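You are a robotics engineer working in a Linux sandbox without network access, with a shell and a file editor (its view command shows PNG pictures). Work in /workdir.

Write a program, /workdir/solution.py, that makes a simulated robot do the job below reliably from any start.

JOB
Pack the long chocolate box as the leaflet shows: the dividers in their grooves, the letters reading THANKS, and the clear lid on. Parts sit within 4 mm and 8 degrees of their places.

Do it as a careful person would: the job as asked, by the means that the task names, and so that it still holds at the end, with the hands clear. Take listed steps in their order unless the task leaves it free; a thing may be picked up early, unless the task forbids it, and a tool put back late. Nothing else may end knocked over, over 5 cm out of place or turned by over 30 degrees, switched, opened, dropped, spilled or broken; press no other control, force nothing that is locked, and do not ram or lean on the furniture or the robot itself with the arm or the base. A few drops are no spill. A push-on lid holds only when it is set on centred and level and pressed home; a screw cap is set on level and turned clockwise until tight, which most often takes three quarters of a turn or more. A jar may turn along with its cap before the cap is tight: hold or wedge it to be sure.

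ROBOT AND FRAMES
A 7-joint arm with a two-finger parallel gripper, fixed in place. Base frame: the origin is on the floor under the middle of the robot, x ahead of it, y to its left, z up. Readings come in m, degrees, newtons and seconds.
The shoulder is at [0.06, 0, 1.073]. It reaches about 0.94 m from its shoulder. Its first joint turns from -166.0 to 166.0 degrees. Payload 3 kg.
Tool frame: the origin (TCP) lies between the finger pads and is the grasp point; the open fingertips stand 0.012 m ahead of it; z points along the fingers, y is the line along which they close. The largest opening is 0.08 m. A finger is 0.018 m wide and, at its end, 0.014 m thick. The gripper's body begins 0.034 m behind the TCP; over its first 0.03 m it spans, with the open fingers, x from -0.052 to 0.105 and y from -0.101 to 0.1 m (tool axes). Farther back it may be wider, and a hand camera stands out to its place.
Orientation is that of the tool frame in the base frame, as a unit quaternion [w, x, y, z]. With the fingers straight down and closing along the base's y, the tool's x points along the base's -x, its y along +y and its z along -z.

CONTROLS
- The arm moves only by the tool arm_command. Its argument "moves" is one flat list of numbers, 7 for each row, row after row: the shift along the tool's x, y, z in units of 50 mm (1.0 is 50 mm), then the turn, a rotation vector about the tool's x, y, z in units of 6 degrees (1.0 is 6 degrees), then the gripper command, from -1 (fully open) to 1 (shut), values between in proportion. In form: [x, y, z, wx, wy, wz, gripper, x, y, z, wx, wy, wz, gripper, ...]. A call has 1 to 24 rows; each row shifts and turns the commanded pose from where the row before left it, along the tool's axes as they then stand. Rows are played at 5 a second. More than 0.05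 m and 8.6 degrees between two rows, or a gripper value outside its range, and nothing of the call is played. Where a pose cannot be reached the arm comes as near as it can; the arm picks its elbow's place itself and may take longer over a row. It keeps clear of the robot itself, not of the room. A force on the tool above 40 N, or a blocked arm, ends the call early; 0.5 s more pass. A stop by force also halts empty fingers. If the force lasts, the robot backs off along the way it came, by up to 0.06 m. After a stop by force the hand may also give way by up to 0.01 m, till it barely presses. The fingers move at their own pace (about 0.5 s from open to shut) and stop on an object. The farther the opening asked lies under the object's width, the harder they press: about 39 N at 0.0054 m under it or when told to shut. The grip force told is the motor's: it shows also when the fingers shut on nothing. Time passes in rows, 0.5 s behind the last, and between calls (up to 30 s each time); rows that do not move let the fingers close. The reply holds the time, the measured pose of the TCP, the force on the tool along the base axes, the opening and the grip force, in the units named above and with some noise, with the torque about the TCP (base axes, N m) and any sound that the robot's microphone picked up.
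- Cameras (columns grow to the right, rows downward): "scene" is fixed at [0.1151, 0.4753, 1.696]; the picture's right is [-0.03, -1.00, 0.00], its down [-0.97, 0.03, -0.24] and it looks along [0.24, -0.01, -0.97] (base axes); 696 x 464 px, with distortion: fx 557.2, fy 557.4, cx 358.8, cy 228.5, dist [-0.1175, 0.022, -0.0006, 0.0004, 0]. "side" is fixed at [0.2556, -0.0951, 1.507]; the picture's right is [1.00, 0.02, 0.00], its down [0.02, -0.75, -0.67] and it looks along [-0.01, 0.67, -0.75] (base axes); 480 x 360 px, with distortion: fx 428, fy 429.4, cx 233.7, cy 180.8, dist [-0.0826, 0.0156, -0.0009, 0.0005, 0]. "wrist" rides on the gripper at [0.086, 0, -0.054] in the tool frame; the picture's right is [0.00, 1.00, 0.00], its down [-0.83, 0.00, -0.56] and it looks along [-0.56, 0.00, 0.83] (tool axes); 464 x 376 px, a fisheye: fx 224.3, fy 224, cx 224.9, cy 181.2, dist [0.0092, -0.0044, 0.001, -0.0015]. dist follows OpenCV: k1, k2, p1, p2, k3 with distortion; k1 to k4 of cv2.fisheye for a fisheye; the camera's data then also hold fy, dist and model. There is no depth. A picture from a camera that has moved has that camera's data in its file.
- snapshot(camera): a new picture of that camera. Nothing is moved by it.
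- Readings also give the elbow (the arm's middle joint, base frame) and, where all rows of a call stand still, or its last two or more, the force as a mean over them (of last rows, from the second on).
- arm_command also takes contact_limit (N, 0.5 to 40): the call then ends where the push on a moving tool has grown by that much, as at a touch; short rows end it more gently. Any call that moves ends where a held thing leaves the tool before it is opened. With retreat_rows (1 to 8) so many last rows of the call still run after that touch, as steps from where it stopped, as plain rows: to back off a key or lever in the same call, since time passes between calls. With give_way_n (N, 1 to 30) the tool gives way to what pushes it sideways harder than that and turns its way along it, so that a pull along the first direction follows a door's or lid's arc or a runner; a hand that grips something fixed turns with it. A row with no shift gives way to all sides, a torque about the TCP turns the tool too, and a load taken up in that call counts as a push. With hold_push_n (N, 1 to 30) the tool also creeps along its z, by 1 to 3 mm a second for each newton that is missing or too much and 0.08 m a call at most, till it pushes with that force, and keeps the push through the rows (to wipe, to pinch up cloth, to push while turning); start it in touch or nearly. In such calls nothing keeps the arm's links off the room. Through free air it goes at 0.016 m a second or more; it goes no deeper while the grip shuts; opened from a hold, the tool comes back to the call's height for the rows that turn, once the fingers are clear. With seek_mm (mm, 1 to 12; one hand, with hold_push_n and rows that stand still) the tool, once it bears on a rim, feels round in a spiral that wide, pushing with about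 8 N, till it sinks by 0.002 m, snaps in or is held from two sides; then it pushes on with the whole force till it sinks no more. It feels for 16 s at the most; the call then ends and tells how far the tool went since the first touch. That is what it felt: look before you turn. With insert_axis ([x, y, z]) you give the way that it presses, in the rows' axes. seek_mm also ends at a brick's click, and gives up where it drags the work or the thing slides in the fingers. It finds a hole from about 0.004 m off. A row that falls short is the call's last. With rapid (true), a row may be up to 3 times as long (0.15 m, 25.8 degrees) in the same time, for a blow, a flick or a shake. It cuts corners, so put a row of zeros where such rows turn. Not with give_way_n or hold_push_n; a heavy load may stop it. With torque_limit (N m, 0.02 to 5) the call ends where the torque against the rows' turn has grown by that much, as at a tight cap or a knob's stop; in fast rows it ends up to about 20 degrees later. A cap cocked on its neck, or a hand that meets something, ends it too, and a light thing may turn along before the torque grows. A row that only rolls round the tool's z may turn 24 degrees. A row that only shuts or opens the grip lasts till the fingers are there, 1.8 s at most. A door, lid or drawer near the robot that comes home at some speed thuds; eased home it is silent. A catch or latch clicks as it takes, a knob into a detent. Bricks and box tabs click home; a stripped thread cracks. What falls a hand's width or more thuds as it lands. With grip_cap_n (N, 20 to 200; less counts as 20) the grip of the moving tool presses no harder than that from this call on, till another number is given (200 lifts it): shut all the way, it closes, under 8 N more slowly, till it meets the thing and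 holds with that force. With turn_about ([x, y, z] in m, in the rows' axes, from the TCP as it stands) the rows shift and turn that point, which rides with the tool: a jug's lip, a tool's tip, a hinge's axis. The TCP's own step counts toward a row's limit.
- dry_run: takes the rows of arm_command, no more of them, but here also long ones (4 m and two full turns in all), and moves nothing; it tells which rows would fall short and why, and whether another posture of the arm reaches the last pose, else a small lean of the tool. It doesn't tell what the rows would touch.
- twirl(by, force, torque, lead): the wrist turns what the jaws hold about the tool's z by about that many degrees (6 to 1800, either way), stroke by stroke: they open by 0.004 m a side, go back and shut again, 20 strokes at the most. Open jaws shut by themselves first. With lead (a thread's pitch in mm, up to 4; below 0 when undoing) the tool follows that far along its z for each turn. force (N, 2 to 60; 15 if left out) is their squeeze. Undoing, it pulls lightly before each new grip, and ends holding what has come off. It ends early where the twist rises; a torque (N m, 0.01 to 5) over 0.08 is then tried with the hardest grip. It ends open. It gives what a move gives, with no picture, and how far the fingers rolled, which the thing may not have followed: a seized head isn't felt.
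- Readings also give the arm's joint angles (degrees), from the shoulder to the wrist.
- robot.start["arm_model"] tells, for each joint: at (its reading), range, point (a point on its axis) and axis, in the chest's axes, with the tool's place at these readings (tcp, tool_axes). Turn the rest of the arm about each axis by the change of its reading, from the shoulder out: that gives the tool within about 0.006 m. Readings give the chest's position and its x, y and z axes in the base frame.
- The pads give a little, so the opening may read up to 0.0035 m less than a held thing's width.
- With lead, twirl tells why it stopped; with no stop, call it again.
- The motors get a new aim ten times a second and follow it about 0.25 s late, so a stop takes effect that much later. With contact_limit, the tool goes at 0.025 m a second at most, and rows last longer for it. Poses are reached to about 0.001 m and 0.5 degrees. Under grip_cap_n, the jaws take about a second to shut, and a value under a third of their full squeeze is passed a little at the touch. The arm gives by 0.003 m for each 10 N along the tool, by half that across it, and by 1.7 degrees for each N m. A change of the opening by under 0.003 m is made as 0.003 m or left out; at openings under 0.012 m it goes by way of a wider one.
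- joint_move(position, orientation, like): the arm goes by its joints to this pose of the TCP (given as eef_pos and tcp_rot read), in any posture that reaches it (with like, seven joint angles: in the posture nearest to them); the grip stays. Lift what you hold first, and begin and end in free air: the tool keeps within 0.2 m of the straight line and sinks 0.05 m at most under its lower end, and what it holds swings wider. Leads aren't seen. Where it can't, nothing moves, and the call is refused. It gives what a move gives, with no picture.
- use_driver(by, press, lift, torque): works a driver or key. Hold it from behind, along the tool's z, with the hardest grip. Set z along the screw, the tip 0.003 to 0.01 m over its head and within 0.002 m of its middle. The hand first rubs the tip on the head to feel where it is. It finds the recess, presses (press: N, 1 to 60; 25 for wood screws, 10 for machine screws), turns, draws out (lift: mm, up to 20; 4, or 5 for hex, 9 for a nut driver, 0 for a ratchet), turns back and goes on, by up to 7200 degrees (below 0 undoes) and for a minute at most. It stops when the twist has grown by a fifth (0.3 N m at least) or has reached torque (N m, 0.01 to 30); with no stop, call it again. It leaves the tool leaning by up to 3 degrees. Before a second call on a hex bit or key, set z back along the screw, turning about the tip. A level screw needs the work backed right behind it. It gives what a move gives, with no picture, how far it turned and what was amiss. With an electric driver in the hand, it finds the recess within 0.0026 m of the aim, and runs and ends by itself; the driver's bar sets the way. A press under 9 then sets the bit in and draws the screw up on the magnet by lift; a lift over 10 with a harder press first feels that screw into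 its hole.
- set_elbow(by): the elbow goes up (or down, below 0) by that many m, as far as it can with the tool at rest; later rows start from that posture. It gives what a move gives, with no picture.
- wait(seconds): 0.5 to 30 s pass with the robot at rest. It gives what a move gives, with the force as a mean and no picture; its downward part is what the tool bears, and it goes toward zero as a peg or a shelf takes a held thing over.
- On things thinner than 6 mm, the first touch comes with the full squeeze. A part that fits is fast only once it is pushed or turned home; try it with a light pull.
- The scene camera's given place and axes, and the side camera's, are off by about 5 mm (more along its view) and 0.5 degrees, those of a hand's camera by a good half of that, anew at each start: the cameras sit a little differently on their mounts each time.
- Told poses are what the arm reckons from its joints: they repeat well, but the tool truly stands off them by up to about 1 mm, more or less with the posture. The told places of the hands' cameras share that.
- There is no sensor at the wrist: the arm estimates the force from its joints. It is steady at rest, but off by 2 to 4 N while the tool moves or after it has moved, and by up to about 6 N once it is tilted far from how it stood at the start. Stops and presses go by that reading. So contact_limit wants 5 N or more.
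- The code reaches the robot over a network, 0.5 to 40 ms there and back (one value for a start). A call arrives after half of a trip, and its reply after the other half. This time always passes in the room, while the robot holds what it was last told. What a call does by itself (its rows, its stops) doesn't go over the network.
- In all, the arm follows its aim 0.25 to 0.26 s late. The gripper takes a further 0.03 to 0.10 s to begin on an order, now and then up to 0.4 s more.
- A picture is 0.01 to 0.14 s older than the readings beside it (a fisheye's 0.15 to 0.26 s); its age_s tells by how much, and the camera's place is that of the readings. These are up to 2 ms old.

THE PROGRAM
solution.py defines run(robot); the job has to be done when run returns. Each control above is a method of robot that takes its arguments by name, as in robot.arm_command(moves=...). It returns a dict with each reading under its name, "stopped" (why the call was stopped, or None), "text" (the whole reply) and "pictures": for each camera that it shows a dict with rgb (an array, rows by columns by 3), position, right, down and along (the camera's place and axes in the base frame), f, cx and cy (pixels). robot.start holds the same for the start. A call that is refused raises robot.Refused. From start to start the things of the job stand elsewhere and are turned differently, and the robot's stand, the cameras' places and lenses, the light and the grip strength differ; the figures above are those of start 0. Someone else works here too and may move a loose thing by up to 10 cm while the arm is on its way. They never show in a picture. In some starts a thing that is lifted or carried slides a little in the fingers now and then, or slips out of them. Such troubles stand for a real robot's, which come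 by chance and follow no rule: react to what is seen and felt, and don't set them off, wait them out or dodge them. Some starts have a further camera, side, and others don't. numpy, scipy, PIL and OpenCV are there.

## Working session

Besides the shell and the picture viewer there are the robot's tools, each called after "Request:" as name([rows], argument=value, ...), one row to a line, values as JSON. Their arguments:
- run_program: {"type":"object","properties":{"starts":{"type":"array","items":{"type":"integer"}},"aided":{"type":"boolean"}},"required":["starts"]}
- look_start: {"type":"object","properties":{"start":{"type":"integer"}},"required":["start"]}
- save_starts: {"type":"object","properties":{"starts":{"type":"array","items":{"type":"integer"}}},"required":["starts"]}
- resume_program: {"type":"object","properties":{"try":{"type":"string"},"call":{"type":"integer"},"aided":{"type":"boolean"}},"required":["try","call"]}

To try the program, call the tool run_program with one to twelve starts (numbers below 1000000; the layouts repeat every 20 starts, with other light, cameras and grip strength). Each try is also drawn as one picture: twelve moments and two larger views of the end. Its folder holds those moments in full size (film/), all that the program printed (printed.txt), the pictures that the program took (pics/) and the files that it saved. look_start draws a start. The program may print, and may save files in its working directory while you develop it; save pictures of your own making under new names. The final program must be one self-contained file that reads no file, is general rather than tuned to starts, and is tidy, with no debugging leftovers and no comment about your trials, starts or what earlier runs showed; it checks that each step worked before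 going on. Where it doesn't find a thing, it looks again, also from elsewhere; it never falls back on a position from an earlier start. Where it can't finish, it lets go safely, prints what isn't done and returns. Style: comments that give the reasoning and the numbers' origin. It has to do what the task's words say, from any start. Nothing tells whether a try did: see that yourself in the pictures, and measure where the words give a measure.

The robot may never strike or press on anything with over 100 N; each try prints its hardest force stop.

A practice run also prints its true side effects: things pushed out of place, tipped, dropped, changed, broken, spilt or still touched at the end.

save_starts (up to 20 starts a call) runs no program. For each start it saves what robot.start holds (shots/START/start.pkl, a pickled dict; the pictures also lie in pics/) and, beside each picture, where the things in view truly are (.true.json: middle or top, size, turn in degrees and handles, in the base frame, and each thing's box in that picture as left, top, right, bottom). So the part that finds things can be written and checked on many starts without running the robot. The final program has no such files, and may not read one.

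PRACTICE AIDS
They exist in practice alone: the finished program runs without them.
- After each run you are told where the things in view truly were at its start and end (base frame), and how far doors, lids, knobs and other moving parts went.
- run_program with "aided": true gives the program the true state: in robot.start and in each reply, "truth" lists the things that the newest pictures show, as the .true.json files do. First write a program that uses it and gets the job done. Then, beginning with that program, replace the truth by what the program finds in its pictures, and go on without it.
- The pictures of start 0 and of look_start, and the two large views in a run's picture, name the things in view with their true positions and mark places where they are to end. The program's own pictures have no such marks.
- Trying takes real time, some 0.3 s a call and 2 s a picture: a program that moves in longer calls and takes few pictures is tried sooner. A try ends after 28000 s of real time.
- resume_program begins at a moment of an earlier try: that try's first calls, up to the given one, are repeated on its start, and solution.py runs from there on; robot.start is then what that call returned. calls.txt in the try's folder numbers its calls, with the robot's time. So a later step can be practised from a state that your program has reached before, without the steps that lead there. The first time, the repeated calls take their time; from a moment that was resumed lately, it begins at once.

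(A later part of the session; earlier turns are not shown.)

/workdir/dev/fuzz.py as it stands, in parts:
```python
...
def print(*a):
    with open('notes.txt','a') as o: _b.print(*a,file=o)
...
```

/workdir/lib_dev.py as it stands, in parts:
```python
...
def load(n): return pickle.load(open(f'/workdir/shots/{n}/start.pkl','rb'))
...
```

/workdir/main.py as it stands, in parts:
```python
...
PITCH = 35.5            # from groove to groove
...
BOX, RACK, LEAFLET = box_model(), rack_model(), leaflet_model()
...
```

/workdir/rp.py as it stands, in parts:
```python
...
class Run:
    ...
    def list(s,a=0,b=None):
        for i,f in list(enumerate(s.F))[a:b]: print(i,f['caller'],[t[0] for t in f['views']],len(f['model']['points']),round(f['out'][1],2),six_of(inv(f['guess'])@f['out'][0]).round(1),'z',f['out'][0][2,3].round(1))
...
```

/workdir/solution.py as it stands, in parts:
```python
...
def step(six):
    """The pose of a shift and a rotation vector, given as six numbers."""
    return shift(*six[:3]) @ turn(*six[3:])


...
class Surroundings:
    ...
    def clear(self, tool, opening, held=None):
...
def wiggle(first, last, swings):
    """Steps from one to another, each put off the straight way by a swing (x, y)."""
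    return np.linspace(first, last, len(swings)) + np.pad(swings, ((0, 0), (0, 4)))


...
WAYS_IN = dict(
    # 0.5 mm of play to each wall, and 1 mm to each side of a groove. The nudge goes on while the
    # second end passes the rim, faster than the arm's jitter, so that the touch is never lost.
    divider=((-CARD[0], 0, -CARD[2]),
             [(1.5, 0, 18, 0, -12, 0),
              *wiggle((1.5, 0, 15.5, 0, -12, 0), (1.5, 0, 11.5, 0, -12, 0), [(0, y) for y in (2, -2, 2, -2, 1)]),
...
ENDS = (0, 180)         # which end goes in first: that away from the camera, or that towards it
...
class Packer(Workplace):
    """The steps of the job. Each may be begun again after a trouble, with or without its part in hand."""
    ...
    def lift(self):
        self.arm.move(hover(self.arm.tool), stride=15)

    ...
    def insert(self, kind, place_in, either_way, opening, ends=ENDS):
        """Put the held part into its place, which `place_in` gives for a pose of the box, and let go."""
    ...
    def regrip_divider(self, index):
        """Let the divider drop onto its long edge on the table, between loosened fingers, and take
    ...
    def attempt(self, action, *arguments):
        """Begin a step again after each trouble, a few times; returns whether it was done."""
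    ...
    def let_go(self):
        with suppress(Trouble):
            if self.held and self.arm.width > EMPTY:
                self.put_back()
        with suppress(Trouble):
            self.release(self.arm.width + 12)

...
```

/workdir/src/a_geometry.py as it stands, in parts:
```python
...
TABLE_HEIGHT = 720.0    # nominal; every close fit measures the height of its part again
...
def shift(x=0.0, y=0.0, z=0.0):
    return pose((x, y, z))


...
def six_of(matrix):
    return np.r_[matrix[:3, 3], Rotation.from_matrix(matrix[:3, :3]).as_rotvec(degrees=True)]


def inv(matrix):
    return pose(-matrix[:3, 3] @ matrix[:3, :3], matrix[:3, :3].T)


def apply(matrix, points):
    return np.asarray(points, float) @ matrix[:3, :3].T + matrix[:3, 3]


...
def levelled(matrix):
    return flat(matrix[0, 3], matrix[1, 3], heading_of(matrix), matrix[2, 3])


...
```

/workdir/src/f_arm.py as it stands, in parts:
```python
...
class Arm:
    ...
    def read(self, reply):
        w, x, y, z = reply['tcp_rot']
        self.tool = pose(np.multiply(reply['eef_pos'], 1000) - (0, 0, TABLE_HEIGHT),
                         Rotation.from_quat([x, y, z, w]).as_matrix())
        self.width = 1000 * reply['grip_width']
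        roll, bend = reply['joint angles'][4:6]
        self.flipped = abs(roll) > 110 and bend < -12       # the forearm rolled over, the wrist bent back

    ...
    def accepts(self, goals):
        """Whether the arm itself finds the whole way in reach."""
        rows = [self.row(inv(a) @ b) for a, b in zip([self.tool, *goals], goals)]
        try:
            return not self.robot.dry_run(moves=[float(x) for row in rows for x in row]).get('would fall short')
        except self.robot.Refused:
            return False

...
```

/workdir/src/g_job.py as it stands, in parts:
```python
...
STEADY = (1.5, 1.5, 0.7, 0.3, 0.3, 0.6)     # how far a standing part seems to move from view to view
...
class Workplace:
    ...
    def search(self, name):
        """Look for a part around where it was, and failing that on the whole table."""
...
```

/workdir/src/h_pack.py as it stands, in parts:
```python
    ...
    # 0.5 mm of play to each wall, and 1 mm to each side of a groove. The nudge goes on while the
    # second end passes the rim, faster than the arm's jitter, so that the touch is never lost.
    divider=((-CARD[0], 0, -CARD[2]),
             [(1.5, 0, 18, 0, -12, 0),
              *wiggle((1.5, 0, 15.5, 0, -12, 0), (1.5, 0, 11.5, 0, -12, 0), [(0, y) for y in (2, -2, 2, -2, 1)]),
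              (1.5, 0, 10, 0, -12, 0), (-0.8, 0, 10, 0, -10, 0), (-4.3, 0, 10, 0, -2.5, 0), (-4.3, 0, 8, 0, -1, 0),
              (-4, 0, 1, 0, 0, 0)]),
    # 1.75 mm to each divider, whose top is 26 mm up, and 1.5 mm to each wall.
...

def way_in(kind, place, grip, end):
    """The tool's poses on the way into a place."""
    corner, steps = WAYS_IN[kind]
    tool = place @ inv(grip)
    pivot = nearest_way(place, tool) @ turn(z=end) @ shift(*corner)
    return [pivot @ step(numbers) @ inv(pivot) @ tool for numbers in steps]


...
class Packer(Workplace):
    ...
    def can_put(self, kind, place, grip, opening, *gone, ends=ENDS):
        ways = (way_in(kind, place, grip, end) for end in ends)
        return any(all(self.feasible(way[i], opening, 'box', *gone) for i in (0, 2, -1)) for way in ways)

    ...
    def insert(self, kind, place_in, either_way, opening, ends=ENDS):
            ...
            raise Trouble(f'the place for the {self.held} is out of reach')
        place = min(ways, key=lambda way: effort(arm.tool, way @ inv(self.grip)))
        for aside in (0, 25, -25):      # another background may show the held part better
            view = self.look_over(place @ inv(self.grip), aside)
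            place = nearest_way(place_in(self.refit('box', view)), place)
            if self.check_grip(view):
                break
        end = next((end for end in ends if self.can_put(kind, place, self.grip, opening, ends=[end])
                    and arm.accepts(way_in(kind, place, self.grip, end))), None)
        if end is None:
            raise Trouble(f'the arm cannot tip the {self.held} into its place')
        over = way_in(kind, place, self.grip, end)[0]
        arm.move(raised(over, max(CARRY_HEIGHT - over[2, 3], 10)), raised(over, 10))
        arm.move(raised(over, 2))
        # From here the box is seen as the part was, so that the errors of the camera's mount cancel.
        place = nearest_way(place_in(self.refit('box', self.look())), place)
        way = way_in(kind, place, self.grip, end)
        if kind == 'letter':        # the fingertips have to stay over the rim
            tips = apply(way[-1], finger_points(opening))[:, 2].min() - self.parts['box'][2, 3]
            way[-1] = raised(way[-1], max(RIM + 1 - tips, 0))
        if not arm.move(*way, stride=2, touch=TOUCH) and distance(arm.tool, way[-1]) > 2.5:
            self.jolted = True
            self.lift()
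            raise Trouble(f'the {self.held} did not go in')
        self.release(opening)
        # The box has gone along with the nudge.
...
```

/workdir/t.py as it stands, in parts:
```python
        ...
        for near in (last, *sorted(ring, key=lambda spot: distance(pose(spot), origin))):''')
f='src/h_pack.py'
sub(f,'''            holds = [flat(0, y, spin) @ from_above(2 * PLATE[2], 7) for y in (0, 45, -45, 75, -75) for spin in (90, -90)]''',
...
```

```bash
cd /workdir && sed -n '/^class Model/,$p' src/b_vision.py; cat > tb.py <<'E'
from rp import *
import sys
for d in sorted(glob.glob('runs/047_*')):
    F=pickle.load(open(d+'/fits.pkl','rb'))
    idx=[i for i,f in enumerate(F) if 'fit_lengthwise' in f['caller'] and f['sigma']==STEADY and len(f['model']['points'])==len(BOX.points)]
    out=[]
    for i in idx[::3]:
        sh=[F[i+k]['out'][1] for k in range(3)]; b=int(np.argmax(sh))
        out.append((b,*six_of(inv(F[i]['out'][0])@F[i+b]['out'][0])))
    out=np.array(out); print(d,len(out),(out[:,0]>0).mean().round(2),np.abs(out[out[:,0]>0,1:]).mean(0).round(2),np.abs(out[:,1:]).max(0).round(2))
E
python tb.py
```

```text
class Model:
    """A part's visible edges as sample points, and the blocks that it is made of."""

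    def __init__(self, edges, blocks=()):
        """An edge is (from, to, samples, the direction in which the channel grows, channel). One
        that shows only as part of the outline adds the normals of its two faces."""
        rows = [(np.add(a, np.subtract(b, a) * (i + 0.5) / count), np.subtract(b, a), rising, name,
                 faces or np.zeros((2, 3)))
                for a, b, count, rising, name, *faces in edges for i in range(count)]
        self.points, self.along, self.rising, self.names, self.faces = map(np.array, zip(*rows))
        self.along = self.along / np.linalg.norm(self.along, axis=1, keepdims=True)
        self.blocks = list(blocks)

    def at(self, where):
        return [block.moved(where) for block in self.blocks]


def outline(x, y, z, channel, sign, counts):
    """The four edges of a level rectangle; the channel grows outward for sign 1."""
    edges = []
    for s in (1, -1):
        edges += [((2 - x, s * y, z), (x - 2, s * y, z), counts[0], (0, s * sign, 0), channel),
                  ((s * x, 2 - y, z), (s * x, y - 2, z), counts[1], (s * sign, 0, 0), channel)]
    return edges


SIGNS = np.array([(x, y, z) for x in (1, -1) for y in (1, -1) for z in (1, -1)])


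def body_edges(half, inset, counts, channel, middle=(0, 0, 0)):
    """The twelve edges of a cuboid, each used where it forms the outline. Seen aslant, a rounded
    edge's outline lies inside the sharp corner: by `inset`."""
    edges, unit = [], np.eye(3)
    for i, j, k in ((0, 1, 2), (1, 2, 0), (2, 0, 1)):
        for s, t in SIGNS[:4, 1:]:
            corner = (s * unit[i] + t * unit[j]) * np.subtract(half, inset) + middle
            length = 0.85 * unit[k] * half
            edges.append((corner - length, corner + length, counts[k], -s * unit[i] - t * unit[j], channel,
                          s * unit[i], t * unit[j]))
    return edges


PROFILE_STEP = 0.25     # px between the samples across an edge


def edge_profiles(model, view, where, blocks, reach):
    """For the model's visible points: their indices, pixels, image normals, and the slope of the
    picture along each normal, out to `reach` pixels either way."""
    points = apply(where, model.points)
    beside = apply(where, model.points + 0.8 * model.rising)
    blocks = [*blocks, *model.at(where)]
    pixels = view.project(points)
    along = view.project(apply(where, model.points + 0.1 * model.along)) - pixels
    along /= np.linalg.norm(along, axis=1, keepdims=True) + 1e-12
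    normals = along[:, ::-1] * (-1, 1)
    rise = ((view.project(beside) - pixels) * normals).sum(1)
    normals *= np.sign(rise)[:, None]
    facing = np.einsum('nfk,nk->nf', model.faces, apply(inv(where), view.camera[:3, 3]) - model.points)
    shows = np.where(model.faces.any((1, 2)), facing.prod(1) < 0, view.sees(beside, blocks))
    index = np.flatnonzero(shows & view.sees(points, blocks) & (np.abs(rise) > 0.1))
    offsets = np.arange(-reach - 1, reach + 1.01, PROFILE_STEP)
    values = np.zeros((len(index), len(offsets)))
    for name in set(model.names[index]):
        mine = model.names[index] == name
        i = index[mine]
        across = pixels[i, None] + normals[i, None] * offsets[:, None]
        for aside in (-0.7, 0, 0.7):
            values[mine] += sample(view.channel(name), across + aside * along[i, None]) / 3
    slopes = ndimage.gaussian_filter1d(values, 2.4, axis=1, order=1, mode='nearest') / PROFILE_STEP
    return index, pixels[index], normals[index], slopes[:, 4:-4]


def best_draw(slopes, jacobian, sigma, reach):
    """Of many random changes of the pose, the one that lays most points on edges."""
    strength = ndimage.gaussian_filter1d(np.clip(slopes / 12, -0.3, 1), reach / 2.5, axis=1, mode='constant')
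    random, best = np.random.default_rng(0), np.zeros(len(sigma))
    for spread in (1, 0.4, 0.15):
        draws = best + random.normal(size=(1000, len(sigma))) * sigma * spread
        draws[0] = best
        columns = np.clip((draws @ jacobian.T + reach) / PROFILE_STEP + 0.5, 0, slopes.shape[1] - 1)
        scores = strength[np.arange(len(slopes)), columns.astype(int)].mean(1)
        best = draws[np.argmax(scores - 0.002 * ((draws / sigma) ** 2).sum(1))]
    return best


def nearest_edges(slopes, reach):
    """The offset of the strongest near edge in each profile, and whether there is one."""
    offsets = np.arange(slopes.shape[1]) * PROFILE_STEP - reach
    left, middle, right = slopes[:, :-2], slopes[:, 1:-1], slopes[:, 2:]
    peaks = (middle >= left) & (middle > right) & (middle > 3)
    merit = np.where(peaks, middle * np.exp(-(offsets[1:-1] / reach) ** 2), 0)
    at = np.arange(len(slopes)), merit.argmax(1)
    vertex = (left[at] - right[at]) / np.minimum(2 * (left[at] - 2 * middle[at] + right[at]), -1e-9)
    return offsets[1:-1][at[1]] + PROFILE_STEP * np.clip(vertex, -1, 1), peaks.any(1)


def fit(model, views, guess, sigma, blocks=(), reach=8):
    """Move a model from its guessed pose until its edges lie on those of the pictures.

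    sigma tells how far off the guess may be, along and about the model's axes. Returns the pose
    and the share of the visible edges that were found where the model has them.
    """
    sigma, x, share = np.add(sigma, 1e-3), np.zeros(6), 0.0
    for stage, reach in enumerate((reach, 3, 2, 1.5, 1.5)):
        slopes, jacobian, by_hue = [], [], []
        for view in views:
            index, pixels, normals, profile = edge_profiles(model, view, guess @ step(x), blocks, reach)
            nudged = [view.project(apply(guess @ step(x + nudge), model.points[index])) for nudge in 0.01 * np.eye(6)]
            slopes.append(profile)
            jacobian.append(((nudged - pixels) * normals).sum(2).T / 0.01)
            by_hue += [name not in MIXES for name in model.names[index]]
        slopes, jacobian = np.vstack(slopes), np.vstack(jacobian)
        if len(slopes) < 6:
            return guess, 0.0
        if stage == 0:
            x = best_draw(slopes, jacobian, sigma, reach)
            continue
        # Blur makes the brighter side's hue spread, by some 0.7 px: one more unknown, lest the
        # size of an outline be mistaken for its distance.
        jacobian, spread, start = np.column_stack([jacobian, by_hue]), np.r_[sigma, 0.7], np.r_[x, 0]
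        offsets, found = nearest_edges(slopes, reach)
        change = np.zeros(7)
        for _ in range(6):      # least squares with Cauchy weights; an edge is good to 0.5 px
            misses = offsets - jacobian @ change
            weights = found / (1 + (3 * misses / reach) ** 2) / 0.5 ** 2
            change = np.linalg.solve(jacobian.T * weights @ jacobian + np.diag(spread ** -2),
                                     jacobian.T @ (weights * offsets) - start / spread ** 2)
        x = x + change[:6]
        share = np.mean(found & (np.abs(misses) < 0.9))
    return guess @ step(x), share


def best_of(results):
    """Of some pairs of a pose and its score, the best."""
    return max(results, key=lambda result: result[1])


def fit_mount(model, views, sightings, guess):
    """The camera's mount and a level model's pose that best explain where each view alone has it."""
    points = [model.points[view.sees(apply(seen, model.points))][::5] for view, seen in zip(views, sightings)]
    pixels = [view.project(apply(seen, own)) for view, seen, own in zip(views, sightings, points)]
    # The mount is told to some 3 mm and 0.3 degrees, and the table's height is known.
    sigma = np.array([3, 3, 3, 0.3, 0.3, 0.3, 10, 10, 0.5, 0.05, 0.05, 2])

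    def misses(x):
        mount, where = MOUNT @ step(x[:6]), guess @ step(x[6:])
        # The arm's own errors shift all points of a view alike, so each counts for little.
        return np.concatenate([(view.project(apply(where, own), view.tool @ mount) - seen).ravel() / 3
                               for view, own, seen in zip(views, points, pixels)] + [x / sigma])
    x = least_squares(misses, np.zeros(12), loss='soft_l1').x
    return MOUNT @ step(x[:6]), guess @ step(x[6:])Traceback (most recent call last):
  File "/workdir/tb.py", line 10, in <module>
    out=np.array(out); print(d,len(out),(out[:,0]>0).mean().round(2),np.abs(out[out[:,0]>0,1:]).mean(0).round(2),np.abs(out[:,1:]).max(0).round(2))
                                         ~~~^^^^^
IndexError: too many indices for array: array is 1-dimensional, but 2 were indexed
```

```bash
cd /workdir && a=runs/033_start200/solution.py; b=runs/047_start200/solution.py; P='/^def held_card_model/,/^LEAN/p;/^def fit_held_card/,/^def fit_lid/p;/^WAYS_IN/,/^def from_above/p;/def check_grip/,/def shows/p;/def refit/,/def close_views/p;/def look(/,/def viewpoints/p;/def fetch_divider/,/def regrip/p;/def pick(/,/def lower/p;/^class View/,/^class Model/p;/^def box_model/,/^def lid_edges/p'; diff <(sed -n "$P" $a) <(sed -n "$P" $b) | head -150; grep -c "did not go in" runs/047_*/notes.txt
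```

```text
32a33,41
>     def rays(self):
>         """The direction that each pixel looks in."""
>         lens, angles = self.picture, np.linspace(0, 1.5, 200)
>         rows, columns = np.indices(self.rgb.shape[:2])
>         plane = np.dstack([(columns - lens['cx']) / lens['f'], (rows - lens['cy']) / lens['fy']])
>         radius = np.linalg.norm(plane, axis=-1, keepdims=True) + 1e-9
>         angle = np.interp(radius, angles * np.polyval([*lens['dist'][::-1], 1], angles ** 2), angles)
>         return np.dstack([plane / radius * np.sin(angle), np.cos(angle)]) @ self.camera[:3, :3].T
> 
113,118d121
< def seated_card_model():
<     """A divider in the box is gold on gold; only its ends, over the walls, stand out."""
<     return Model([edge for s in (1, -1) for edge in body_edges((3, 1, 6), 0, (4, 3, 8), 'gold', (s * 16, 0, 7))
<                   if all(normal[2] >= 0 and s * normal[0] >= 0 for normal in edge[-2:])])
< 
< 
198,204c201,202
<     def pick(self, name, part, hold, stride=5):
<         """Come down over a part and take it."""
<         tool = part @ hold
<         self.arm.move(hover(tool), raised(tool, 24))
<         if not self.arm.move(tool, stride=stride, touch=TOUCH) and distance(self.arm.tool, tool) > 2:
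<             self.lift()
<             raise Trouble(f'the fingers met something on the way to the {name}')
---
>     def pick(self, name, part, hold, grazing=False):
>         self.descend(name, part @ hold, grazing)
206a205,210
>     def go_and_pick(self, name, part, hold, opening, grazing=False):
>         self.arm.set_opening(opening)
>         self.go([hover(part @ hold)])
>         self.pick(name, part, hold, grazing)
>         self.lift()
> 
243,244c247,248
<             where, share = max((fit(letter_model(self.held), [view], raised(guess, -slide), sigma) for slide in (0, 4, 8)),
<                                key=lambda result: result[1])
---
>             where, share = best_of(fit(letter_model(self.held), [view], raised(guess, -slide), sigma)
>                                    for slide in (0, 4, 8))
289c293
<             hold, way = self.plan_slide('rack', PLATE, holds, 74, lambda rack: all(
---
>             hold, way = self.plan_slide('rack', [holds], 74, lambda rack: all(
runs/047_start200/notes.txt:0
runs/047_start201/notes.txt:0
runs/047_start202/notes.txt:1
runs/047_start203/notes.txt:1
runs/047_start206/notes.txt:1
runs/047_start209/notes.txt:3
runs/047_start210/notes.txt:0
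runs/047_start211/notes.txt:0
```

```bash
cd /workdir && cat > tj.py <<'E'
import glob,re,sys
for d in sorted(sum([glob.glob(f'runs/{r}_*') for r in sys.argv[1:]],[])):
    L=open(d+'/trace.txt').read().split('\n'); k=0
    for i,l in enumerate(L):
        if 'place_divider/insert/move' in l and 'force on the tool' in l:
            j=i+1
            while 'miss' not in L[j]: j+=1
            print(d[5:],l.split()[0],l.split()[1],re.search(r'rows=\d+',l)[0],re.search(r'f=\[.*?\]',l)[0],L[j].strip(), l.split('J5=')[1][:260])
E
python tj.py 033 034 036 047; sed -n 28,60p runs/047_start202/trace.txt | cut -c1-200
```

```text
033_start200 105 pic22 rows=24 f=[-0.2, 0.4, -0.1] miss [ 0.5  0.2 -9.7  0.  -1.2 -0. ] [13.9, 21.8] stopped in row 24: the force on the tool changed by as much as was asked; the commanded pose now lies on the row's line, as far along as the tool got  
20 pic6 snapshot survey/calibrate/look_from/g rows=0 t=None p=None f=None w=None J5=[0, 0]   
21 pic6 dry_run survey/calibrate/look_from/go/way_to/accepts/g rows=5 t=None p=None f=None w=None J5=[0, 0]   
22 pic6 arm_command survey/calibrate/look_from/go/move/_fplay/g rows=16 t=25.2 p=[0.0424, 0.6926, 0.8231] f=[2.9, -0.7, -1.7] w=0.08 J5=[-36.8, 41.8]   
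      miss [-0.   0.1  0.3 -0.2 -0.1 -0.1]
23 pic7 snapshot survey/calibrate/look_from/g rows=0 t=None p=None f=None w=None J5=[0, 0]   
24 pic7 arm_command _fat/place_divider/fetch_divider/set_opening/_fplay/g rows=2 t=31.8 p=[0.0426, 0.6927, 0.8232] f=[3.0, -0.7, -1.6] w=0.014 J5=[-36.8, 41.8]   
25 pic7 dry_run _fat/place_divider/fetch_divider/look_over/look_from/go/way_to/accepts/g rows=4 t=None p=None f=None w=None J5=[0, 0]   
26 pic7 arm_command _fat/place_divider/fetch_divider/look_over/look_from/go/move/_fplay/g rows=9 t=34.1 p=[0.0635, 0.5726, 0.7948] f=[2.2, -2.0, -2.2] w=0.014 J5=[-5.6, 27.9]   
      miss [ 0.1 -0.3  0.2 -0.1 -0.2  0.2]
27 pic8 snapshot _fat/place_divider/fetch_divider/look_over/look_from/g rows=0 t=None p=None f=None w=None J5=[0, 0]   
28 pic8 arm_command _fat/place_divider/fetch_divider/pick/descend/move/_fplay/g rows=4 t=35.5 p=[0.1049, 0.5456, 0.7756] f=[0.0, -1.3, -0.5] w=0.014 J5=[-4.7, 23.2]   
      miss [-0.2 -0.1  0.3 -0.  -0.1 -0.2]
29 pic8 arm_command _fat/place_divider/fetch_divider/pick/descend/move/_fplay/g rows=6 t=37.2 p=[0.1047, 0.5463, 0.7521] f=[1.1, -1.9, -2.3] w=0.014 J5=[-5.3, 20.9]   
      miss [-0.7 -0.5 -0.2 -0.  -0.1 -0.2]
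30 pic8 arm_command _fat/place_divider/fetch_divider/pick/take/set_opening/_fplay/g rows=2 t=38.7 p=[0.1048, 0.5462, 0.7522] f=[-0.2, -1.8, -2.7] w=0.0015 J5=[-5.5, 21.0]   
31 pic8 arm_command _fat/place_divider/fetch_divider/lift/move/_fplay/g rows=4 t=40.0 p=[0.1052, 0.5459, 0.7943] f=[0.4, -2.8, -0.7] w=0.0015 J5=[-5.2, 25.4]   
      miss [0.5 0.  0.7 0.  0.  0. ]
32 pic8 dry_run _fat/place_divider/_fins/insert/look_over/look_from/go/way_to/accepts/g rows=5 t=None p=None f=None w=None J5=[0, 0]   
33 pic8 arm_command _fat/place_divider/_fins/insert/look_over/look_from/go/move/_fplay/g rows=11 t=42.9 p=[0.0585, 0.7905, 0.7953] f=[0.8, -1.2, -2.8] w=0.0015 J5=[-5.2, 61.8]   
      miss [-0.1 -1.  -0.3  0.3  0.2  0.3]
34 pic9 snapshot _fat/place_divider/_fins/insert/look_over/look_from/g rows=0 t=None p=None f=None w=None J5=[0, 0]   
35 pic9 dry_run _fat/place_divider/_fins/insert/accepts/g rows=11 t=None p=None f=None w=None J5=[0, 0]   
36 pic9 arm_command _fat/place_divider/_fins/insert/move/_fplay/g rows=4 t=44.2 p=[0.0965, 0.7665, 0.7793] f=[-0.7, -1.6, -1.5] w=0.0015 J5=[-10.5, 69.0]   
      miss [-0.2  0.1 -0.1 -0.1  0.1  0.1]
37 pic9 arm_command _fat/place_divider/_fins/insert/move/_fplay/g rows=2 t=45.2 p=[0.0964, 0.766, 0.771] f=[0.2, 0.7, -2.3] w=0.0015 J5=[-10.7, 68.2]   
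      miss [-0.1  0.5  0.2  0.1 -0.1 -0.4]
38 pic10 snapshot _fat/place_divider/_fins/insert/g rows=0 t=None p=None f=None w=None J5=[0, 0]   
39 pic10 arm_command _fat/place_divider/_fins/insert/move/_fplay/g rows=24 t=50.5 p=[0.0959, 0.7657, 0.7542] f=[0.1, -1.7, -1.1] w=0.0015 J5=[-6.6, 54.3]   
40 pic10 arm_command _fat/place_divider/_fins/insert/move/_fplay/g rows=4 t=51.9 p=[0.0965, 0.7654, 0.7483] f=[-1.7, -1.6, -1.6] w=0.0015 J5=[-6.2, 52.6]   
      miss [ 0.1 -0.3 -0.   0.1 -0.1  0.1]
41 pic10 arm_command _fat/place_divider/_fins/insert/release/set_opening/_fplay/g rows=2 t=53.0 p=[0.0965, 0.7654, 0.7482] f=[-1.7, -1.4, -1.8] w=0.0135 J5=[-6.2, 52.6]   
42 pic10 arm_command _fat/place_divider/_fins/insert/release/lift/move/_fplay/g rows=5 t=54.5 p=[0.0963, 0.7654, 0.7957] f=[-0.1, -1.4, -3.2] w=0.0135 J5=[-4.3, 54.8]   
      miss [-0.2  0.1 -0.7 -0.  -0.1  0. ]
```

```bash
cd /workdir && sed -i "s/if 'place_divider\/insert\/move' in l and/if 'place_divider' in l and 'insert\/move' in l and/; s/l.split('J5=')\[1\]\[:260\]/l.split('J5=')[1][:34]/" tj.py; python tj.py 025 026 027 028 029 030 031 032 033 034 035 036 037 047; cat runs/047_start20[2369]/notes.txt | grep -B1 -A1 "divider did not" | cut -c1-150
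```

```text
   seat 0.41 ([-1.0, 0.7, 0.2], 0)
Trouble: the divider did not go in.
   seat 0.41 ([-1.9, 0.9, -0.5], 0)
--
   seat 0.38 ([-0.2, -0.4, 0.1], 0)
Trouble: the divider did not go in.
   seat 0.34 ([1.4, -0.5, -0.7], 0)
--
   seat 0.38 ([-0.7, 2.2, -1.3], 0)
Trouble: the divider did not go in.
   seat 0.37 ([-1.5, 1.8, -1.5], 0)
   seat 0.39 ([-0.9, 2.1, -1.1], 0)
Trouble: the divider did not go in.
Trouble: the divider did not go in.
   seat 0.36 ([-1.9, 1.7, -1.3], 0)Traceback (most recent call last):
  File "/workdir/tj.py", line 8, in <module>
    print(d[5:],l.split()[0],l.split()[1],re.search(r'rows=\d+',l)[0],re.search(r'f=\[.*?\]',l)[0],L[j].strip(), l.split('J5=')[1][:34])
                                                                                                                 ~~~~~~~~~~~~~~^^^
IndexError: list index out of range
```

```bash
cd /workdir && sed -i "s/, l.split('J5=')\[1\]\[:34\]/, re.search(r'in row \\\\d+',l)[0]/" tj.py; python tj.py 029 030 031 032 033 034 035 036 037 047
```

```text
031_start156 83 pic18 rows=24 f=[0.2, 1.4, -0.1] miss [ -0.2  -1.5 -16.2   0.   12.4   0.2] in row 12
031_start156 148 pic30 rows=24 f=[-0.7, 1.2, -0.2] miss [ -1.2  -0.2 -15.3   0.1  11.2  -0.1] in row 18Traceback (most recent call last):
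  File "/workdir/tj.py", line 3, in <module>
    L=open(d+'/trace.txt').read().split('\n'); k=0
      ~~~~^^^^^^^^^^^^^^^^
FileNotFoundError: [Errno 2] No such file or directory: 'runs/032_start144/trace.txt'
```

```bash
cd /workdir && python tj.py 033 034 035 036 037 047
```

```text
033_start200 105 pic22 rows=24 f=[-0.2, 0.4, -0.1] miss [ 0.5  0.2 -9.7  0.  -1.2 -0. ] in row 24
035_start3 100 pic24 rows=24 f=[-0.2, 0.0, 1.5] miss [ -0.5   1.4 -16.   -0.1  12.1   0. ] in row 15
035_start3 124 pic29 rows=24 f=[0.6, 2.9, 3.8] miss [ -0.8   0.2 -16.4   0.2  12.2   0. ] in row 14
035_start3 148 pic34 rows=24 f=[1.3, 2.3, 2.0] miss [ -0.1   0.1 -16.4  -0.   11.7   0. ] in row 15
035_start3 172 pic39 rows=24 f=[1.1, 1.6, 1.0] miss [ -0.5   0.9 -16.3  -0.   11.8   0.1] in row 14
035_start3 196 pic44 rows=24 f=[0.7, 1.5, 2.4] miss [ -0.1   0.3 -16.7  -0.   11.8  -0. ] in row 14
035_start3 220 pic49 rows=24 f=[0.6, 2.5, 3.4] miss [ -0.2   1.1 -16.1  -0.   11.9   0.2] in row 15
035_start3 244 pic54 rows=24 f=[0.1, 1.4, 3.5] miss [ -0.2   0.7 -16.4   0.3  11.6  -0.1] in row 15
035_start3 268 pic59 rows=24 f=[0.7, 1.2, 3.2] miss [  0.2  -0.1 -15.6  -0.   11.8  -0. ] in row 17
035_start3 292 pic64 rows=24 f=[1.1, 1.7, 1.5] miss [  0.2   0.6 -15.9  -0.   11.9  -0.1] in row 17
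037_start8 134 pic33 rows=24 f=[-1.1, -2.0, 2.3] miss [  0.8   0.  -12.3   0.1  -1.6   0.1] in row 24
037_start8 407 pic97 rows=24 f=[-1.0, -1.2, -0.2] miss [ -1.3  -0.4 -16.7  -0.2  12.2  -0. ] in row 18
047_start202 115 pic25 rows=4 f=[0.1, -2.5, -0.1] miss [ 0.5 -1.4 -9.2 -0.1 -0.2  0.2] in row 4
047_start203 114 pic25 rows=24 f=[-0.4, 1.8, 1.1] miss [-1.7  0.2 -9.6 -0.1  2.1 -0.1] in row 23
047_start209 77 pic19 rows=5 f=[0.1, -0.6, 2.4] miss [  0.5   0.5 -11.7  -0.1  -0.9  -0.1] in row 3
047_start209 163 pic38 rows=24 f=[-0.7, -2.1, 0.5] miss [  0.5   0.5 -11.6  -0.   -1.2  -0. ] in row 24
047_start209 187 pic43 rows=24 f=[-0.5, -1.0, 2.0] miss [  0.9  -0.  -12.3  -0.2  -1.5   0.4] in row 24
```

```bash
cd /workdir && cat > tb.py <<'E'
from rp import *
import sys,re
rows=[]
for d in sorted(sum([glob.glob(f'runs/{r}_*') for r in sys.argv[1:]],[])):
    F=pickle.load(open(d+'/fits.pkl','rb'))
    box={}
    for f in F:
        if len(f['model']['points'])==len(BOX.points) and f['out'][1]>0.58:
            n=f['views'][0][0]
            if n not in box or f['out'][1]>box[n][1]: box[n]=f['out']
    L=open(d+'/trace.txt').read().split('\n')
    seen=set()
    for i,l in enumerate(L):
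        if 'place_divider' in l and 'insert/move' in l and 'rows=24' in l:
            n=int(l.split()[1][3:]); j=i
            jam='force on' in l or 'force on' in L[i+1]
            if n not in box: continue
            nxt=min([k for k in box if k>n],default=None)
            if nxt is None: continue
            B=levelled(box[n][0]); A=levelled(box[nxt][0])
            p=np.array(eval(re.search(r'p=(\[.*?\])',l)[1]))*1000-(0,0,TABLE_HEIGHT)
            q=apply(inv(B),p); g=int(round(q[0]/35.5))+2
            G=shift((g-2)*35.5)
            ch=six_of(inv(B@G)@A@G)
            rows.append((g,jam,np.sign(q[1]),ch[0],ch[1],ch[5]))
            if jam: print(d,n,nxt,'groove',g,'push',np.sign(q[1]),ch[[0,1,5]].round(1))
R=np.array(rows,float)
for g in range(5):
    r=R[(R[:,0]==g)&(R[:,1]==0)]
    v=np.c_[r[:,3]*np.sign(g-2+.01),r[:,4]*r[:,2],r[:,5]*r[:,2]]
    print(g,len(r),v.mean(0).round(2),v.std(0).round(2))
E
python tb.py 033 034 047
```

```text
runs/033_start200 22 24 groove 3 push -1.0 [ 0.4 -4.7 -1.6]
runs/047_start202 25 27 groove 3 push 1.0 [0.4 4.1 0.8]
runs/047_start203 25 27 groove 3 push 1.0 [-0.1  4.5  1. ]
runs/047_start209 19 21 groove 1 push -1.0 [-0.9 -4.1  0.9]
runs/047_start209 38 40 groove 3 push -1.0 [-0.1 -3.9 -0.7]
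runs/047_start209 43 45 groove 3 push -1.0 [-0.8 -3.9 -1. ]
0 32 [-0.26  4.19 -0.65] [0.67 0.55 0.14]
1 32 [-0.    4.37 -0.69] [0.78 0.54 0.17]
2 31 [0.15 4.37 0.16] [0.67 0.67 0.11]
3 30 [-0.02  4.29  0.67] [0.62 0.7  0.21]
4 30 [0.1  4.17 0.73] [0.58 0.71 0.23]
```

```bash
cd /workdir && cat build.py; ls dev; cat > dev/jam.py <<'E'
_A=WAYS_IN['divider'][1]
_head=list(_A[:8])
_CAND=dict(A=_A,
  B=_head+[*wiggle((-1.8,0,10,0,-7,0),(-5,0,10,0,-2.5,0),[(0,y) for y in (0.9,-0.9,0.9,-0.9,0)]),(-5,0,8,0,-1,0),(-4.7,0,1,0,0,0)],
  C=_head+[(-1.6,0,10,0,-7.3,0),(-2.4,0,10,0,-6.2,1.5),(-3.6,0,10,0,-4.8,-2),(-4.8,0,10,0,-3.4,1.6),(-5.4,0,10,0,-2.5,0),(-5.4,0,8,0,-1,0),(-5.1,0,1,0,0,0)])
_win=way_in; _ERR=[np.zeros(6)]
def way_in(kind,place,grip,end): return _win(kind,place@step(_ERR[0]),grip,end)
def run(robot):
    np.set_printoptions(suppress=True,linewidth=200)
    p=Packer(robot); p.attempt(p.survey); p.attempt(p.fetch_divider,2)
    rng=np.random.default_rng(int(p.centre[0]*100)%10000); out=open('jam.txt','w')
    rel=p.release; mv=p.arm.move; last={}
    def move(*g,**k):
        r=mv(*g,**k)
        if len(g)>8 and k.get('stride')==2: last['miss']=six_of(inv(g[-1])@p.arm.tool)
        return r
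    p.arm.move=move
    for i in range(54):
        c=list(_CAND)[i%len(_CAND)]; WAYS_IN['divider']=(WAYS_IN['divider'][0],_CAND[c])
        if i%2==0: g=int(rng.integers(5))
        e=np.array([0,0,0,0,0,rng.choice([-1.5,0,1.5])]); _ERR[0]=e; last.clear()
        p.release=lambda o:p.lift(); res='ok'
        try: p.insert('divider',partial(groove,index=g),True,14,ENDS[::-1] if i%2 else ENDS)
        except Trouble as t: res=str(t).replace(' ','_')
        p.release=rel; _ERR[0]=np.zeros(6)
        print(c,g,i%2,e[5],res,*last.get('miss',np.zeros(6)).round(1),file=out,flush=True)
        if res!='ok':
            if 'go_in' not in res and 'reach' not in res and 'tip' not in res: break
            try: p.regrip_divider(2)
            except Trouble as t: print(t); break
    p.let_go()
E
python build.py jam && tail -3 solution.py
```

```text
import glob,sys
src=''.join(open(f).read() for f in sorted(glob.glob('/workdir/src/[a-y]_*.py')))
open('/workdir/main.py','w').write(src.rstrip()+'\n')
extra=''.join('\n\n'+open(f'/workdir/dev/{n}.py').read() for n in sys.argv[1:])
if len(sys.argv)>1 or 'def run(' in src: open('/workdir/solution.py','w').write(src.rstrip()+'\n'+extra)
drops.py
exp.py
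exp1.py
fbox.py
fcar.py
flet.py
flid.py
fuzz.py
ins.py
ldrop.py
lean.py
log.py
lrec.py
pinch.py
posture.py
reach.py
rec.py
snap.py
step.py
tip.py
            try: p.regrip_divider(2)
            except Trouble as t: print(t); break
    p.let_go()
```

Request:
run_program(starts=[209,243,247,202])

```text
start 209: the program ran to its end; ended at 786 s after 664 calls; force stops 0; side effects: none; picture: runs/049_start209/film.png
truly, at the start (base frame, m): long chocolate box middle [0.255, 0.561, 0.729], turned -51.0 degrees; card divider middle [0.021, 0.622, 0.743], turned -61.0 degrees; card divider middle [0.052, 0.639, 0.743], turned -61.0 degrees; card divider middle [0.084, 0.656, 0.743], turned -61.0 degrees; card divider middle [0.116, 0.674, 0.743], turned -61.0 degrees; card divider middle [0.147, 0.691, 0.743], turned -61.0 degrees; pink letter chocolate middle [0.631, 0.561, 0.732], turned 57.0 degrees; yellow letter chocolate middle [0.151, 0.459, 0.732], turned -134.0 degrees; green letter chocolate middle [0.484, 0.472, 0.74], turned 132.0 degrees; blue letter chocolate middle [0.277, 0.319, 0.732], turned 69.0 degrees; orange letter chocolate middle [0.231, 0.389, 0.732], turned 27.0 degrees; purple letter chocolate middle [0.441, 0.443, 0.74], turned 95.0 degrees; clear chocolate box lid middle [0.315, 0.629, 0.736], turned -40.0 degrees; setting board middle [0.452, 0.377, 0.724], turned -52.0 degrees; sealed wafer carton middle [0.754, 0.165, 0.791], turned -60.0 degrees
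truly, at the end (base frame, m): long chocolate box middle [0.267, 0.562, 0.729], turned -41.0 degrees; card divider middle [0.157, 0.558, 0.733], turned -136.0 degrees; card divider middle [0.052, 0.639, 0.743], turned -61.0 degrees; card divider middle [0.084, 0.657, 0.743], turned -61.0 degrees; card divider middle [0.115, 0.674, 0.743], turned -61.0 degrees; card divider middle [0.147, 0.691, 0.743], turned -61.0 degrees; pink letter chocolate middle [0.631, 0.561, 0.732], turned 57.0 degrees; yellow letter chocolate middle [0.151, 0.459, 0.732], turned -134.0 degrees; green letter chocolate middle [0.484, 0.472, 0.74], turned 132.0 degrees; blue letter chocolate middle [0.277, 0.319, 0.732], turned 69.0 degrees; orange letter chocolate middle [0.231, 0.389, 0.732], turned 27.0 degrees; purple letter chocolate middle [0.441, 0.443, 0.74], turned 95.0 degrees; clear chocolate box lid middle [0.315, 0.629, 0.736], turned -40.0 degrees; divider rack middle [0.084, 0.657, 0.729], turned -61.0 degrees; chocolate leaflet middle [0.406, 0.766, 0.853], turned -49.0 degrees; setting board middle [0.452, 0.377, 0.724], turned -52.0 degrees
truly, parts that move: top small-parts cabinet drawer slides from 0 (shut) to 315 (open) mm: 0 at the start, 0 to 0 on the way, 0 at the end

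start 243: the program ran to its end; ended at 753 s after 790 calls; force stops 0; side effects: none; picture: runs/049_start243/film.png
truly, at the start (base frame, m): long chocolate box middle [0.333, 0.165, 0.729], turned -87.0 degrees; card divider middle [0.279, 0.33, 0.743], turned -86.0 degrees; card divider middle [0.315, 0.332, 0.743], turned -86.0 degrees; card divider middle [0.351, 0.335, 0.743], turned -86.0 degrees; card divider middle [0.387, 0.337, 0.743], turned -86.0 degrees; card divider middle [0.423, 0.339, 0.743], turned -86.0 degrees; pink letter chocolate middle [0.396, -0.18, 0.736], turned 174.0 degrees; yellow letter chocolate middle [0.36, -0.017, 0.736], turned -90.0 degrees; green letter chocolate middle [0.424, 0.069, 0.732], turned -21.0 degrees; blue letter chocolate middle [0.456, 0.006, 0.732], turned -167.0 degrees; orange letter chocolate middle [0.291, -0.025, 0.732], turned -74.0 degrees; purple letter chocolate middle [0.262, 0.029, 0.732], turned 77.0 degrees; clear chocolate box lid middle [0.55, 0.151, 0.736], turned -87.0 degrees; setting board middle [0.43, -0.102, 0.724], turned -93.0 degrees; sealed wafer carton middle [0.5, -0.467, 0.791], turned -105.0 degrees
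truly, at the end (base frame, m): long chocolate box middle [0.348, 0.163, 0.729], turned -84.0 degrees; card divider middle [0.445, 0.15, 0.733], turned -168.0 degrees; card divider middle [0.314, 0.332, 0.743], turned -86.0 degrees; card divider middle [0.35, 0.335, 0.743], turned -86.0 degrees; card divider middle [0.386, 0.337, 0.743], turned -86.0 degrees; card divider middle [0.422, 0.339, 0.743], turned -86.0 degrees; pink letter chocolate middle [0.396, -0.18, 0.736], turned 174.0 degrees; yellow letter chocolate middle [0.36, -0.017, 0.736], turned -90.0 degrees; green letter chocolate middle [0.425, 0.069, 0.732], turned -20.0 degrees; blue letter chocolate middle [0.456, 0.006, 0.732], turned -167.0 degrees; orange letter chocolate middle [0.291, -0.025, 0.732], turned -74.0 degrees; purple letter chocolate middle [0.262, 0.029, 0.732], turned 77.0 degrees; clear chocolate box lid middle [0.55, 0.151, 0.736], turned -87.0 degrees; divider rack middle [0.35, 0.335, 0.729], turned -86.0 degrees; chocolate leaflet middle [0.699, 0.12, 0.853], turned -90.0 degrees; setting board middle [0.43, -0.102, 0.724], turned -93.0 degrees
truly, parts that move: top small-parts cabinet drawer slides from 0 (shut) to 315 (open) mm: 0 at the start, 0 to 0 on the way, 0 at the end

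start 247: the program ran to its end; ended at 760 s after 614 calls; force stops 0; side effects: none; picture: runs/049_start247/film.png
truly, at the start (base frame, m): long chocolate box middle [0.355, 0.545, 0.729], turned -58.0 degrees; card divider middle [0.183, 0.682, 0.743], turned -58.0 degrees; card divider middle [0.213, 0.701, 0.743], turned -58.0 degrees; card divider middle [0.243, 0.72, 0.743], turned -58.0 degrees; card divider middle [0.274, 0.739, 0.743], turned -58.0 degrees; card divider middle [0.304, 0.759, 0.743], turned -58.0 degrees; pink letter chocolate middle [0.225, 0.43, 0.732], turned -144.0 degrees; yellow letter chocolate middle [0.535, 0.49, 0.732], turned 102.0 degrees; green letter chocolate middle [0.339, 0.428, 0.732], turned -175.0 degrees; blue letter chocolate middle [0.528, 0.334, 0.74], turned -166.0 degrees; orange letter chocolate middle [0.219, 0.518, 0.732], turned 149.0 degrees; purple letter chocolate middle [0.301, 0.385, 0.732], turned 110.0 degrees; clear chocolate box lid middle [0.434, 0.622, 0.736], turned -45.0 degrees; setting board middle [0.469, 0.322, 0.724], turned -40.0 degrees
truly, at the end (base frame, m): long chocolate box middle [0.347, 0.541, 0.729], turned -64.0 degrees; card divider middle [0.23, 0.597, 0.733], turned -148.0 degrees; card divider middle [0.213, 0.701, 0.743], turned -58.0 degrees; card divider middle [0.243, 0.72, 0.743], turned -58.0 degrees; card divider middle [0.273, 0.739, 0.743], turned -58.0 degrees; card divider middle [0.304, 0.758, 0.743], turned -58.0 degrees; pink letter chocolate middle [0.225, 0.43, 0.732], turned -144.0 degrees; yellow letter chocolate middle [0.535, 0.49, 0.732], turned 102.0 degrees; green letter chocolate middle [0.339, 0.428, 0.732], turned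 -175.0 degrees; blue letter chocolate middle [0.528, 0.334, 0.74], turned -166.0 degrees; orange letter chocolate middle [0.219, 0.518, 0.732], turned 149.0 degrees; purple letter chocolate middle [0.301, 0.385, 0.732], turned 110.0 degrees; clear chocolate box lid middle [0.434, 0.622, 0.736], turned -45.0 degrees; divider rack middle [0.243, 0.72, 0.729], turned -58.0 degrees; chocolate leaflet middle [0.548, 0.721, 0.853], turned -45.0 degrees; setting board middle [0.469, 0.322, 0.724], turned -40.0 degrees

start 202: the program ran to its end; ended at 751 s after 604 calls; force stops 0; side effects: none; picture: runs/049_start202/film.png
truly, at the start (base frame, m): long chocolate box middle [0.061, 0.703, 0.729], turned 57.0 degrees; card divider middle [0.105, 0.545, 0.743], turned -32.0 degrees; card divider middle [0.124, 0.576, 0.743], turned -32.0 degrees; card divider middle [0.143, 0.606, 0.743], turned -32.0 degrees; card divider middle [0.163, 0.637, 0.743], turned -32.0 degrees; card divider middle [0.182, 0.667, 0.743], turned -32.0 degrees; pink letter chocolate middle [0.231, 0.572, 0.732], turned 83.0 degrees; yellow letter chocolate middle [0.449, 0.281, 0.738], turned 99.0 degrees; green letter chocolate middle [0.312, 0.501, 0.732], turned 12.0 degrees; blue letter chocolate middle [0.268, 0.378, 0.732], turned -72.0 degrees; orange letter chocolate middle [0.231, 0.429, 0.732], turned 36.0 degrees; purple letter chocolate middle [0.547, 0.508, 0.732], turned -171.0 degrees; clear chocolate box lid middle [0.363, 0.622, 0.736], turned -42.0 degrees; peach wrapping sheet middle [-0.35, 0.562, 0.62], its own corners [[-0.527, 0.562, 0.62], [-0.35, 0.385, 0.62], [-0.173, 0.562, 0.62], [-0.35, 0.739, 0.62]], 100% lying open; divider rack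 middle [0.143, 0.606, 0.729], turned -32.0 degrees
truly, at the end (base frame, m): long chocolate box middle [0.05, 0.711, 0.729], turned 48.0 degrees; card divider middle [0.187, 0.506, 0.733], turned -55.0 degrees; card divider middle [0.124, 0.576, 0.743], turned -32.0 degrees; card divider middle [0.143, 0.606, 0.743], turned -32.0 degrees; card divider middle [0.163, 0.636, 0.743], turned -32.0 degrees; card divider middle [0.182, 0.667, 0.743], turned -32.0 degrees; pink letter chocolate middle [0.231, 0.572, 0.732], turned 83.0 degrees; yellow letter chocolate middle [0.449, 0.281, 0.738], turned 99.0 degrees; green letter chocolate middle [0.312, 0.501, 0.732], turned 12.0 degrees; blue letter chocolate middle [0.268, 0.378, 0.732], turned -72.0 degrees; orange letter chocolate middle [0.231, 0.429, 0.732], turned 36.0 degrees; purple letter chocolate middle [0.547, 0.508, 0.732], turned -171.0 degrees; clear chocolate box lid middle [0.363, 0.622, 0.736], turned -42.0 degrees; divider rack middle [0.143, 0.606, 0.729], turned -32.0 degrees; setting board middle [0.431, 0.368, 0.724], turned -45.0 degrees; chocolate leaflet middle [0.434, 0.759, 0.853], turned -46.0 degrees
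truly, parts that move: top small-parts cabinet drawer slides from 0 (shut) to 315 (open) mm: 0 at the start, 0 to 0 on the way, 0 at the end
```

```bash
cd /workdir && python build.py && cat > tjs.py <<'E'
import glob,sys,collections
T=collections.defaultdict(lambda:[0,0])
for d in sorted(sum([glob.glob(f'runs/{r}_*') for r in sys.argv[1:]],[])):
    for l in open(d+'/jam.txt'):
        w=l.split(); k=(w[0],w[3]); T[k][1]+=1
        if w[4]!='ok': T[k][0]+=1; print(d[-3:],l.strip().replace('the_divider_did_not_go_in','JAM'))
for k in sorted(T): print(k,T[k])
E
python tjs.py 049
```

```text
202 A 3 0 1.5 JAM -1.1 -0.6 -11.0 0.4 2.2 -0.1
202 B 4 0 1.5 JAM -1.9 0.2 -11.5 -0.3 2.7 -0.1
202 B 3 0 1.5 JAM -2.0 -0.0 -10.9 -0.2 1.4 0.3
209 A 3 1 1.5 JAM 1.4 -0.5 -11.7 -0.1 -2.0 -0.2
209 A 0 0 1.5 JAM -1.5 0.5 -12.2 -0.2 1.2 0.1
209 B 0 1 -1.5 JAM 0.5 0.7 -10.0 0.1 -0.9 -0.3
243 C 2 1 0.0 JAM 0.4 0.8 -13.2 -0.1 -9.3 0.1
243 B 4 0 -1.5 JAM -1.6 0.3 -10.6 -0.1 3.2 -0.1
243 C 4 0 -1.5 JAM -1.2 0.2 -9.4 0.0 1.3 -0.3
243 A 4 1 1.5 JAM 1.4 0.2 -11.4 -0.0 -2.5 -0.1
243 B 3 0 -1.5 JAM -1.2 0.2 -10.6 0.1 3.9 -0.0
243 A 4 0 -1.5 JAM -1.4 -0.6 -10.6 -0.1 3.2 0.0
243 A 4 0 1.5 JAM -2.2 0.4 -13.5 0.2 7.0 0.3
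243 A 4 1 1.5 JAM 1.1 0.0 -11.8 0.2 -2.4 0.1
243 C 4 1 1.5 JAM 0.6 1.0 -10.9 0.2 -1.4 0.0
243 A 2 0 -1.5 the_arm_fell_short 0.0 0.0 0.0 0.0 0.0 0.0
247 B 3 1 1.5 JAM 1.9 0.2 -10.2 -0.4 -1.9 -0.2
247 C 1 1 -1.5 JAM 1.4 -0.3 -11.3 0.1 -4.0 -0.0
247 C 4 1 1.5 JAM 1.5 0.4 -10.6 -0.0 -1.8 -0.2
247 A 0 1 0.0 JAM 0.3 0.4 -8.5 -0.1 0.2 -0.4
('A', '-1.5') [2, 25]
('A', '0.0') [1, 15]
('A', '1.5') [6, 31]
('B', '-1.5') [3, 24]
('B', '0.0') [0, 22]
('B', '1.5') [3, 24]
('C', '-1.5') [2, 34]
('C', '0.0') [1, 19]
('C', '1.5') [2, 17]
```

```bash
cd /workdir && cat ed.py && python - <<'E'
from ed import *
f='src/h_pack.py'
s=open(f).read()
s=s.replace("""    # second end passes the rim, faster than the arm's jitter, so that the touch is never lost.
""","""    # second end passes the rim, faster than the arm's jitter, so that the touch is never lost.
    # Nudged off its middle, the box swings round by 0.8 degrees, and the divider turns along.
""")
s=s.replace("""              (1.5, 0, 10, 0, -12, 0), (-0.8, 0, 10, 0, -10, 0), (-4.3, 0, 10, 0, -2.5, 0), (-4.3, 0, 8, 0, -1, 0),
              (-4, 0, 1, 0, 0, 0)]),""","""              (1.5, 0, 10, 0, -12, 0), (-0.8, 0, 10, 0, -10, 0.6), (-4.3, 0, 10, 0, -2.5, 0.8),
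              (-4.3, 0, 8, 0, -1, 0.8), (-4, 0, 1, 0, 0, 0.8)]),""")
s=s.replace("def way_in(kind, place, grip, end):","def way_in(kind, place, grip, end, box):")
s=s.replace("""    return [pivot @ step(numbers) @ inv(pivot) @ tool for numbers in steps]""","""    swing = np.clip(-apply(inv(pivot), box[:3, 3])[1] / PITCH, -1, 1)
    return [pivot @ step(numbers) @ inv(pivot) @ tool for numbers in np.multiply(steps, (1, 1, 1, 1, 1, swing))]""")
s=s.replace("ways = (way_in(kind, place, grip, end) for end in ends)","ways = (way_in(kind, place, grip, end, self.parts['box']) for end in ends)")
s=s.replace("arm.accepts(way_in(kind, place, self.grip, end))","arm.accepts(way_in(kind, place, self.grip, end, self.parts['box']))")
s=s.replace("over = way_in(kind, place, self.grip, end)[0]","over = way_in(kind, place, self.grip, end, self.parts['box'])[0]")
s=s.replace("way = way_in(kind, place, self.grip, end)\n","way = way_in(kind, place, self.grip, end, self.parts['box'])\n")
open(f,'w').write(s)
s=open('dev/jam.py').read()
a=s.index('_head=');b=s.index('_win=')
s=s[:a]+"""_CAND=dict(D=_A,
  E=[_A[0],*wiggle((1.5,0,15.5,0,-12,0),(1.5,0,11,0,-12,0),[(0,y) for y in (2,-2,2,-2,1.5,-1.3,0.6)]),*_A[6:]],
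  F=[_A[0],*_A[6:]])
"""+s[b:]
s=s.replace("def way_in(kind,place,grip,end): return _win(kind,place@step(_ERR[0]),grip,end)","def way_in(kind,place,grip,end,box): return _win(kind,place@step(_ERR[0]),grip,end,box)")
s=s.replace("rng.choice([-1.5,0,1.5])","rng.choice([-1.5,1.5])")
open('dev/jam.py','w').write(s)
E
grep -n "way_in(" src/*.py dev/f*.py; awk 'length>120{print FILENAME": "FNR}' src/*.py; sed -n '/^class Relief/,/def settle/p' src/e_loose.py; python build.py jam
```

```text
def sub(f,a,b):
    f='/workdir/'+f; s=open(f).read(); assert s.count(a)==1,(f,a,s.count(a)); open(f,'w').write(s.replace(a,b))
def cut(f,a,b,new=''):
    f='/workdir/'+f; s=open(f).read(); assert s.count(a)==1,(f,a,s.count(a)); i=s.index(a); j=s.index(b,i+1) if b else len(s); open(f,'w').write(s[:i]+new+s[j:])
src/h_pack.py:37:def way_in(kind, place, grip, end, box):
src/h_pack.py:134:        ways = (way_in(kind, place, grip, end, self.parts['box']) for end in ends)
src/h_pack.py:237:                    and arm.accepts(way_in(kind, place, self.grip, end, self.parts['box']))), None)
src/h_pack.py:240:        over = way_in(kind, place, self.grip, end, self.parts['box'])[0]
src/h_pack.py:245:        way = way_in(kind, place, self.grip, end, self.parts['box'])
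src/e_loose.py: 73
class Relief:
    """The height of the known things around a spot, mm by mm."""

    def __init__(self, blocks, near):
        self.origin = near[:2] - 150
        grid = np.mgrid[0:300, 0:300, 0:1].reshape(3, 300, 300).transpose(1, 2, 0) + (*self.origin, 0)
        self.heights = np.zeros((300, 300))
        for block in blocks:        # a card may touch a wall without being on top of it
            middle = block.frame[2, 3]
            self.heights = np.maximum(self.heights, (block.gap(grid + (0, 0, middle)) < -0.5) * (middle + block.half[2]))

    def clearances(self, cards):
        """How high the points of each divider's face are over what lies under them."""
        points = apply_each(cards, CARD_FACE)
        cells = np.clip(points[..., :2] - self.origin + 0.5, 0, 299).astype(int)
        return points[..., 2] - np.abs(cards[:, 2, 1:2]) * CARD[1] - self.heights[cells[..., 0], cells[..., 1]]

    def settle(self, finds):
```

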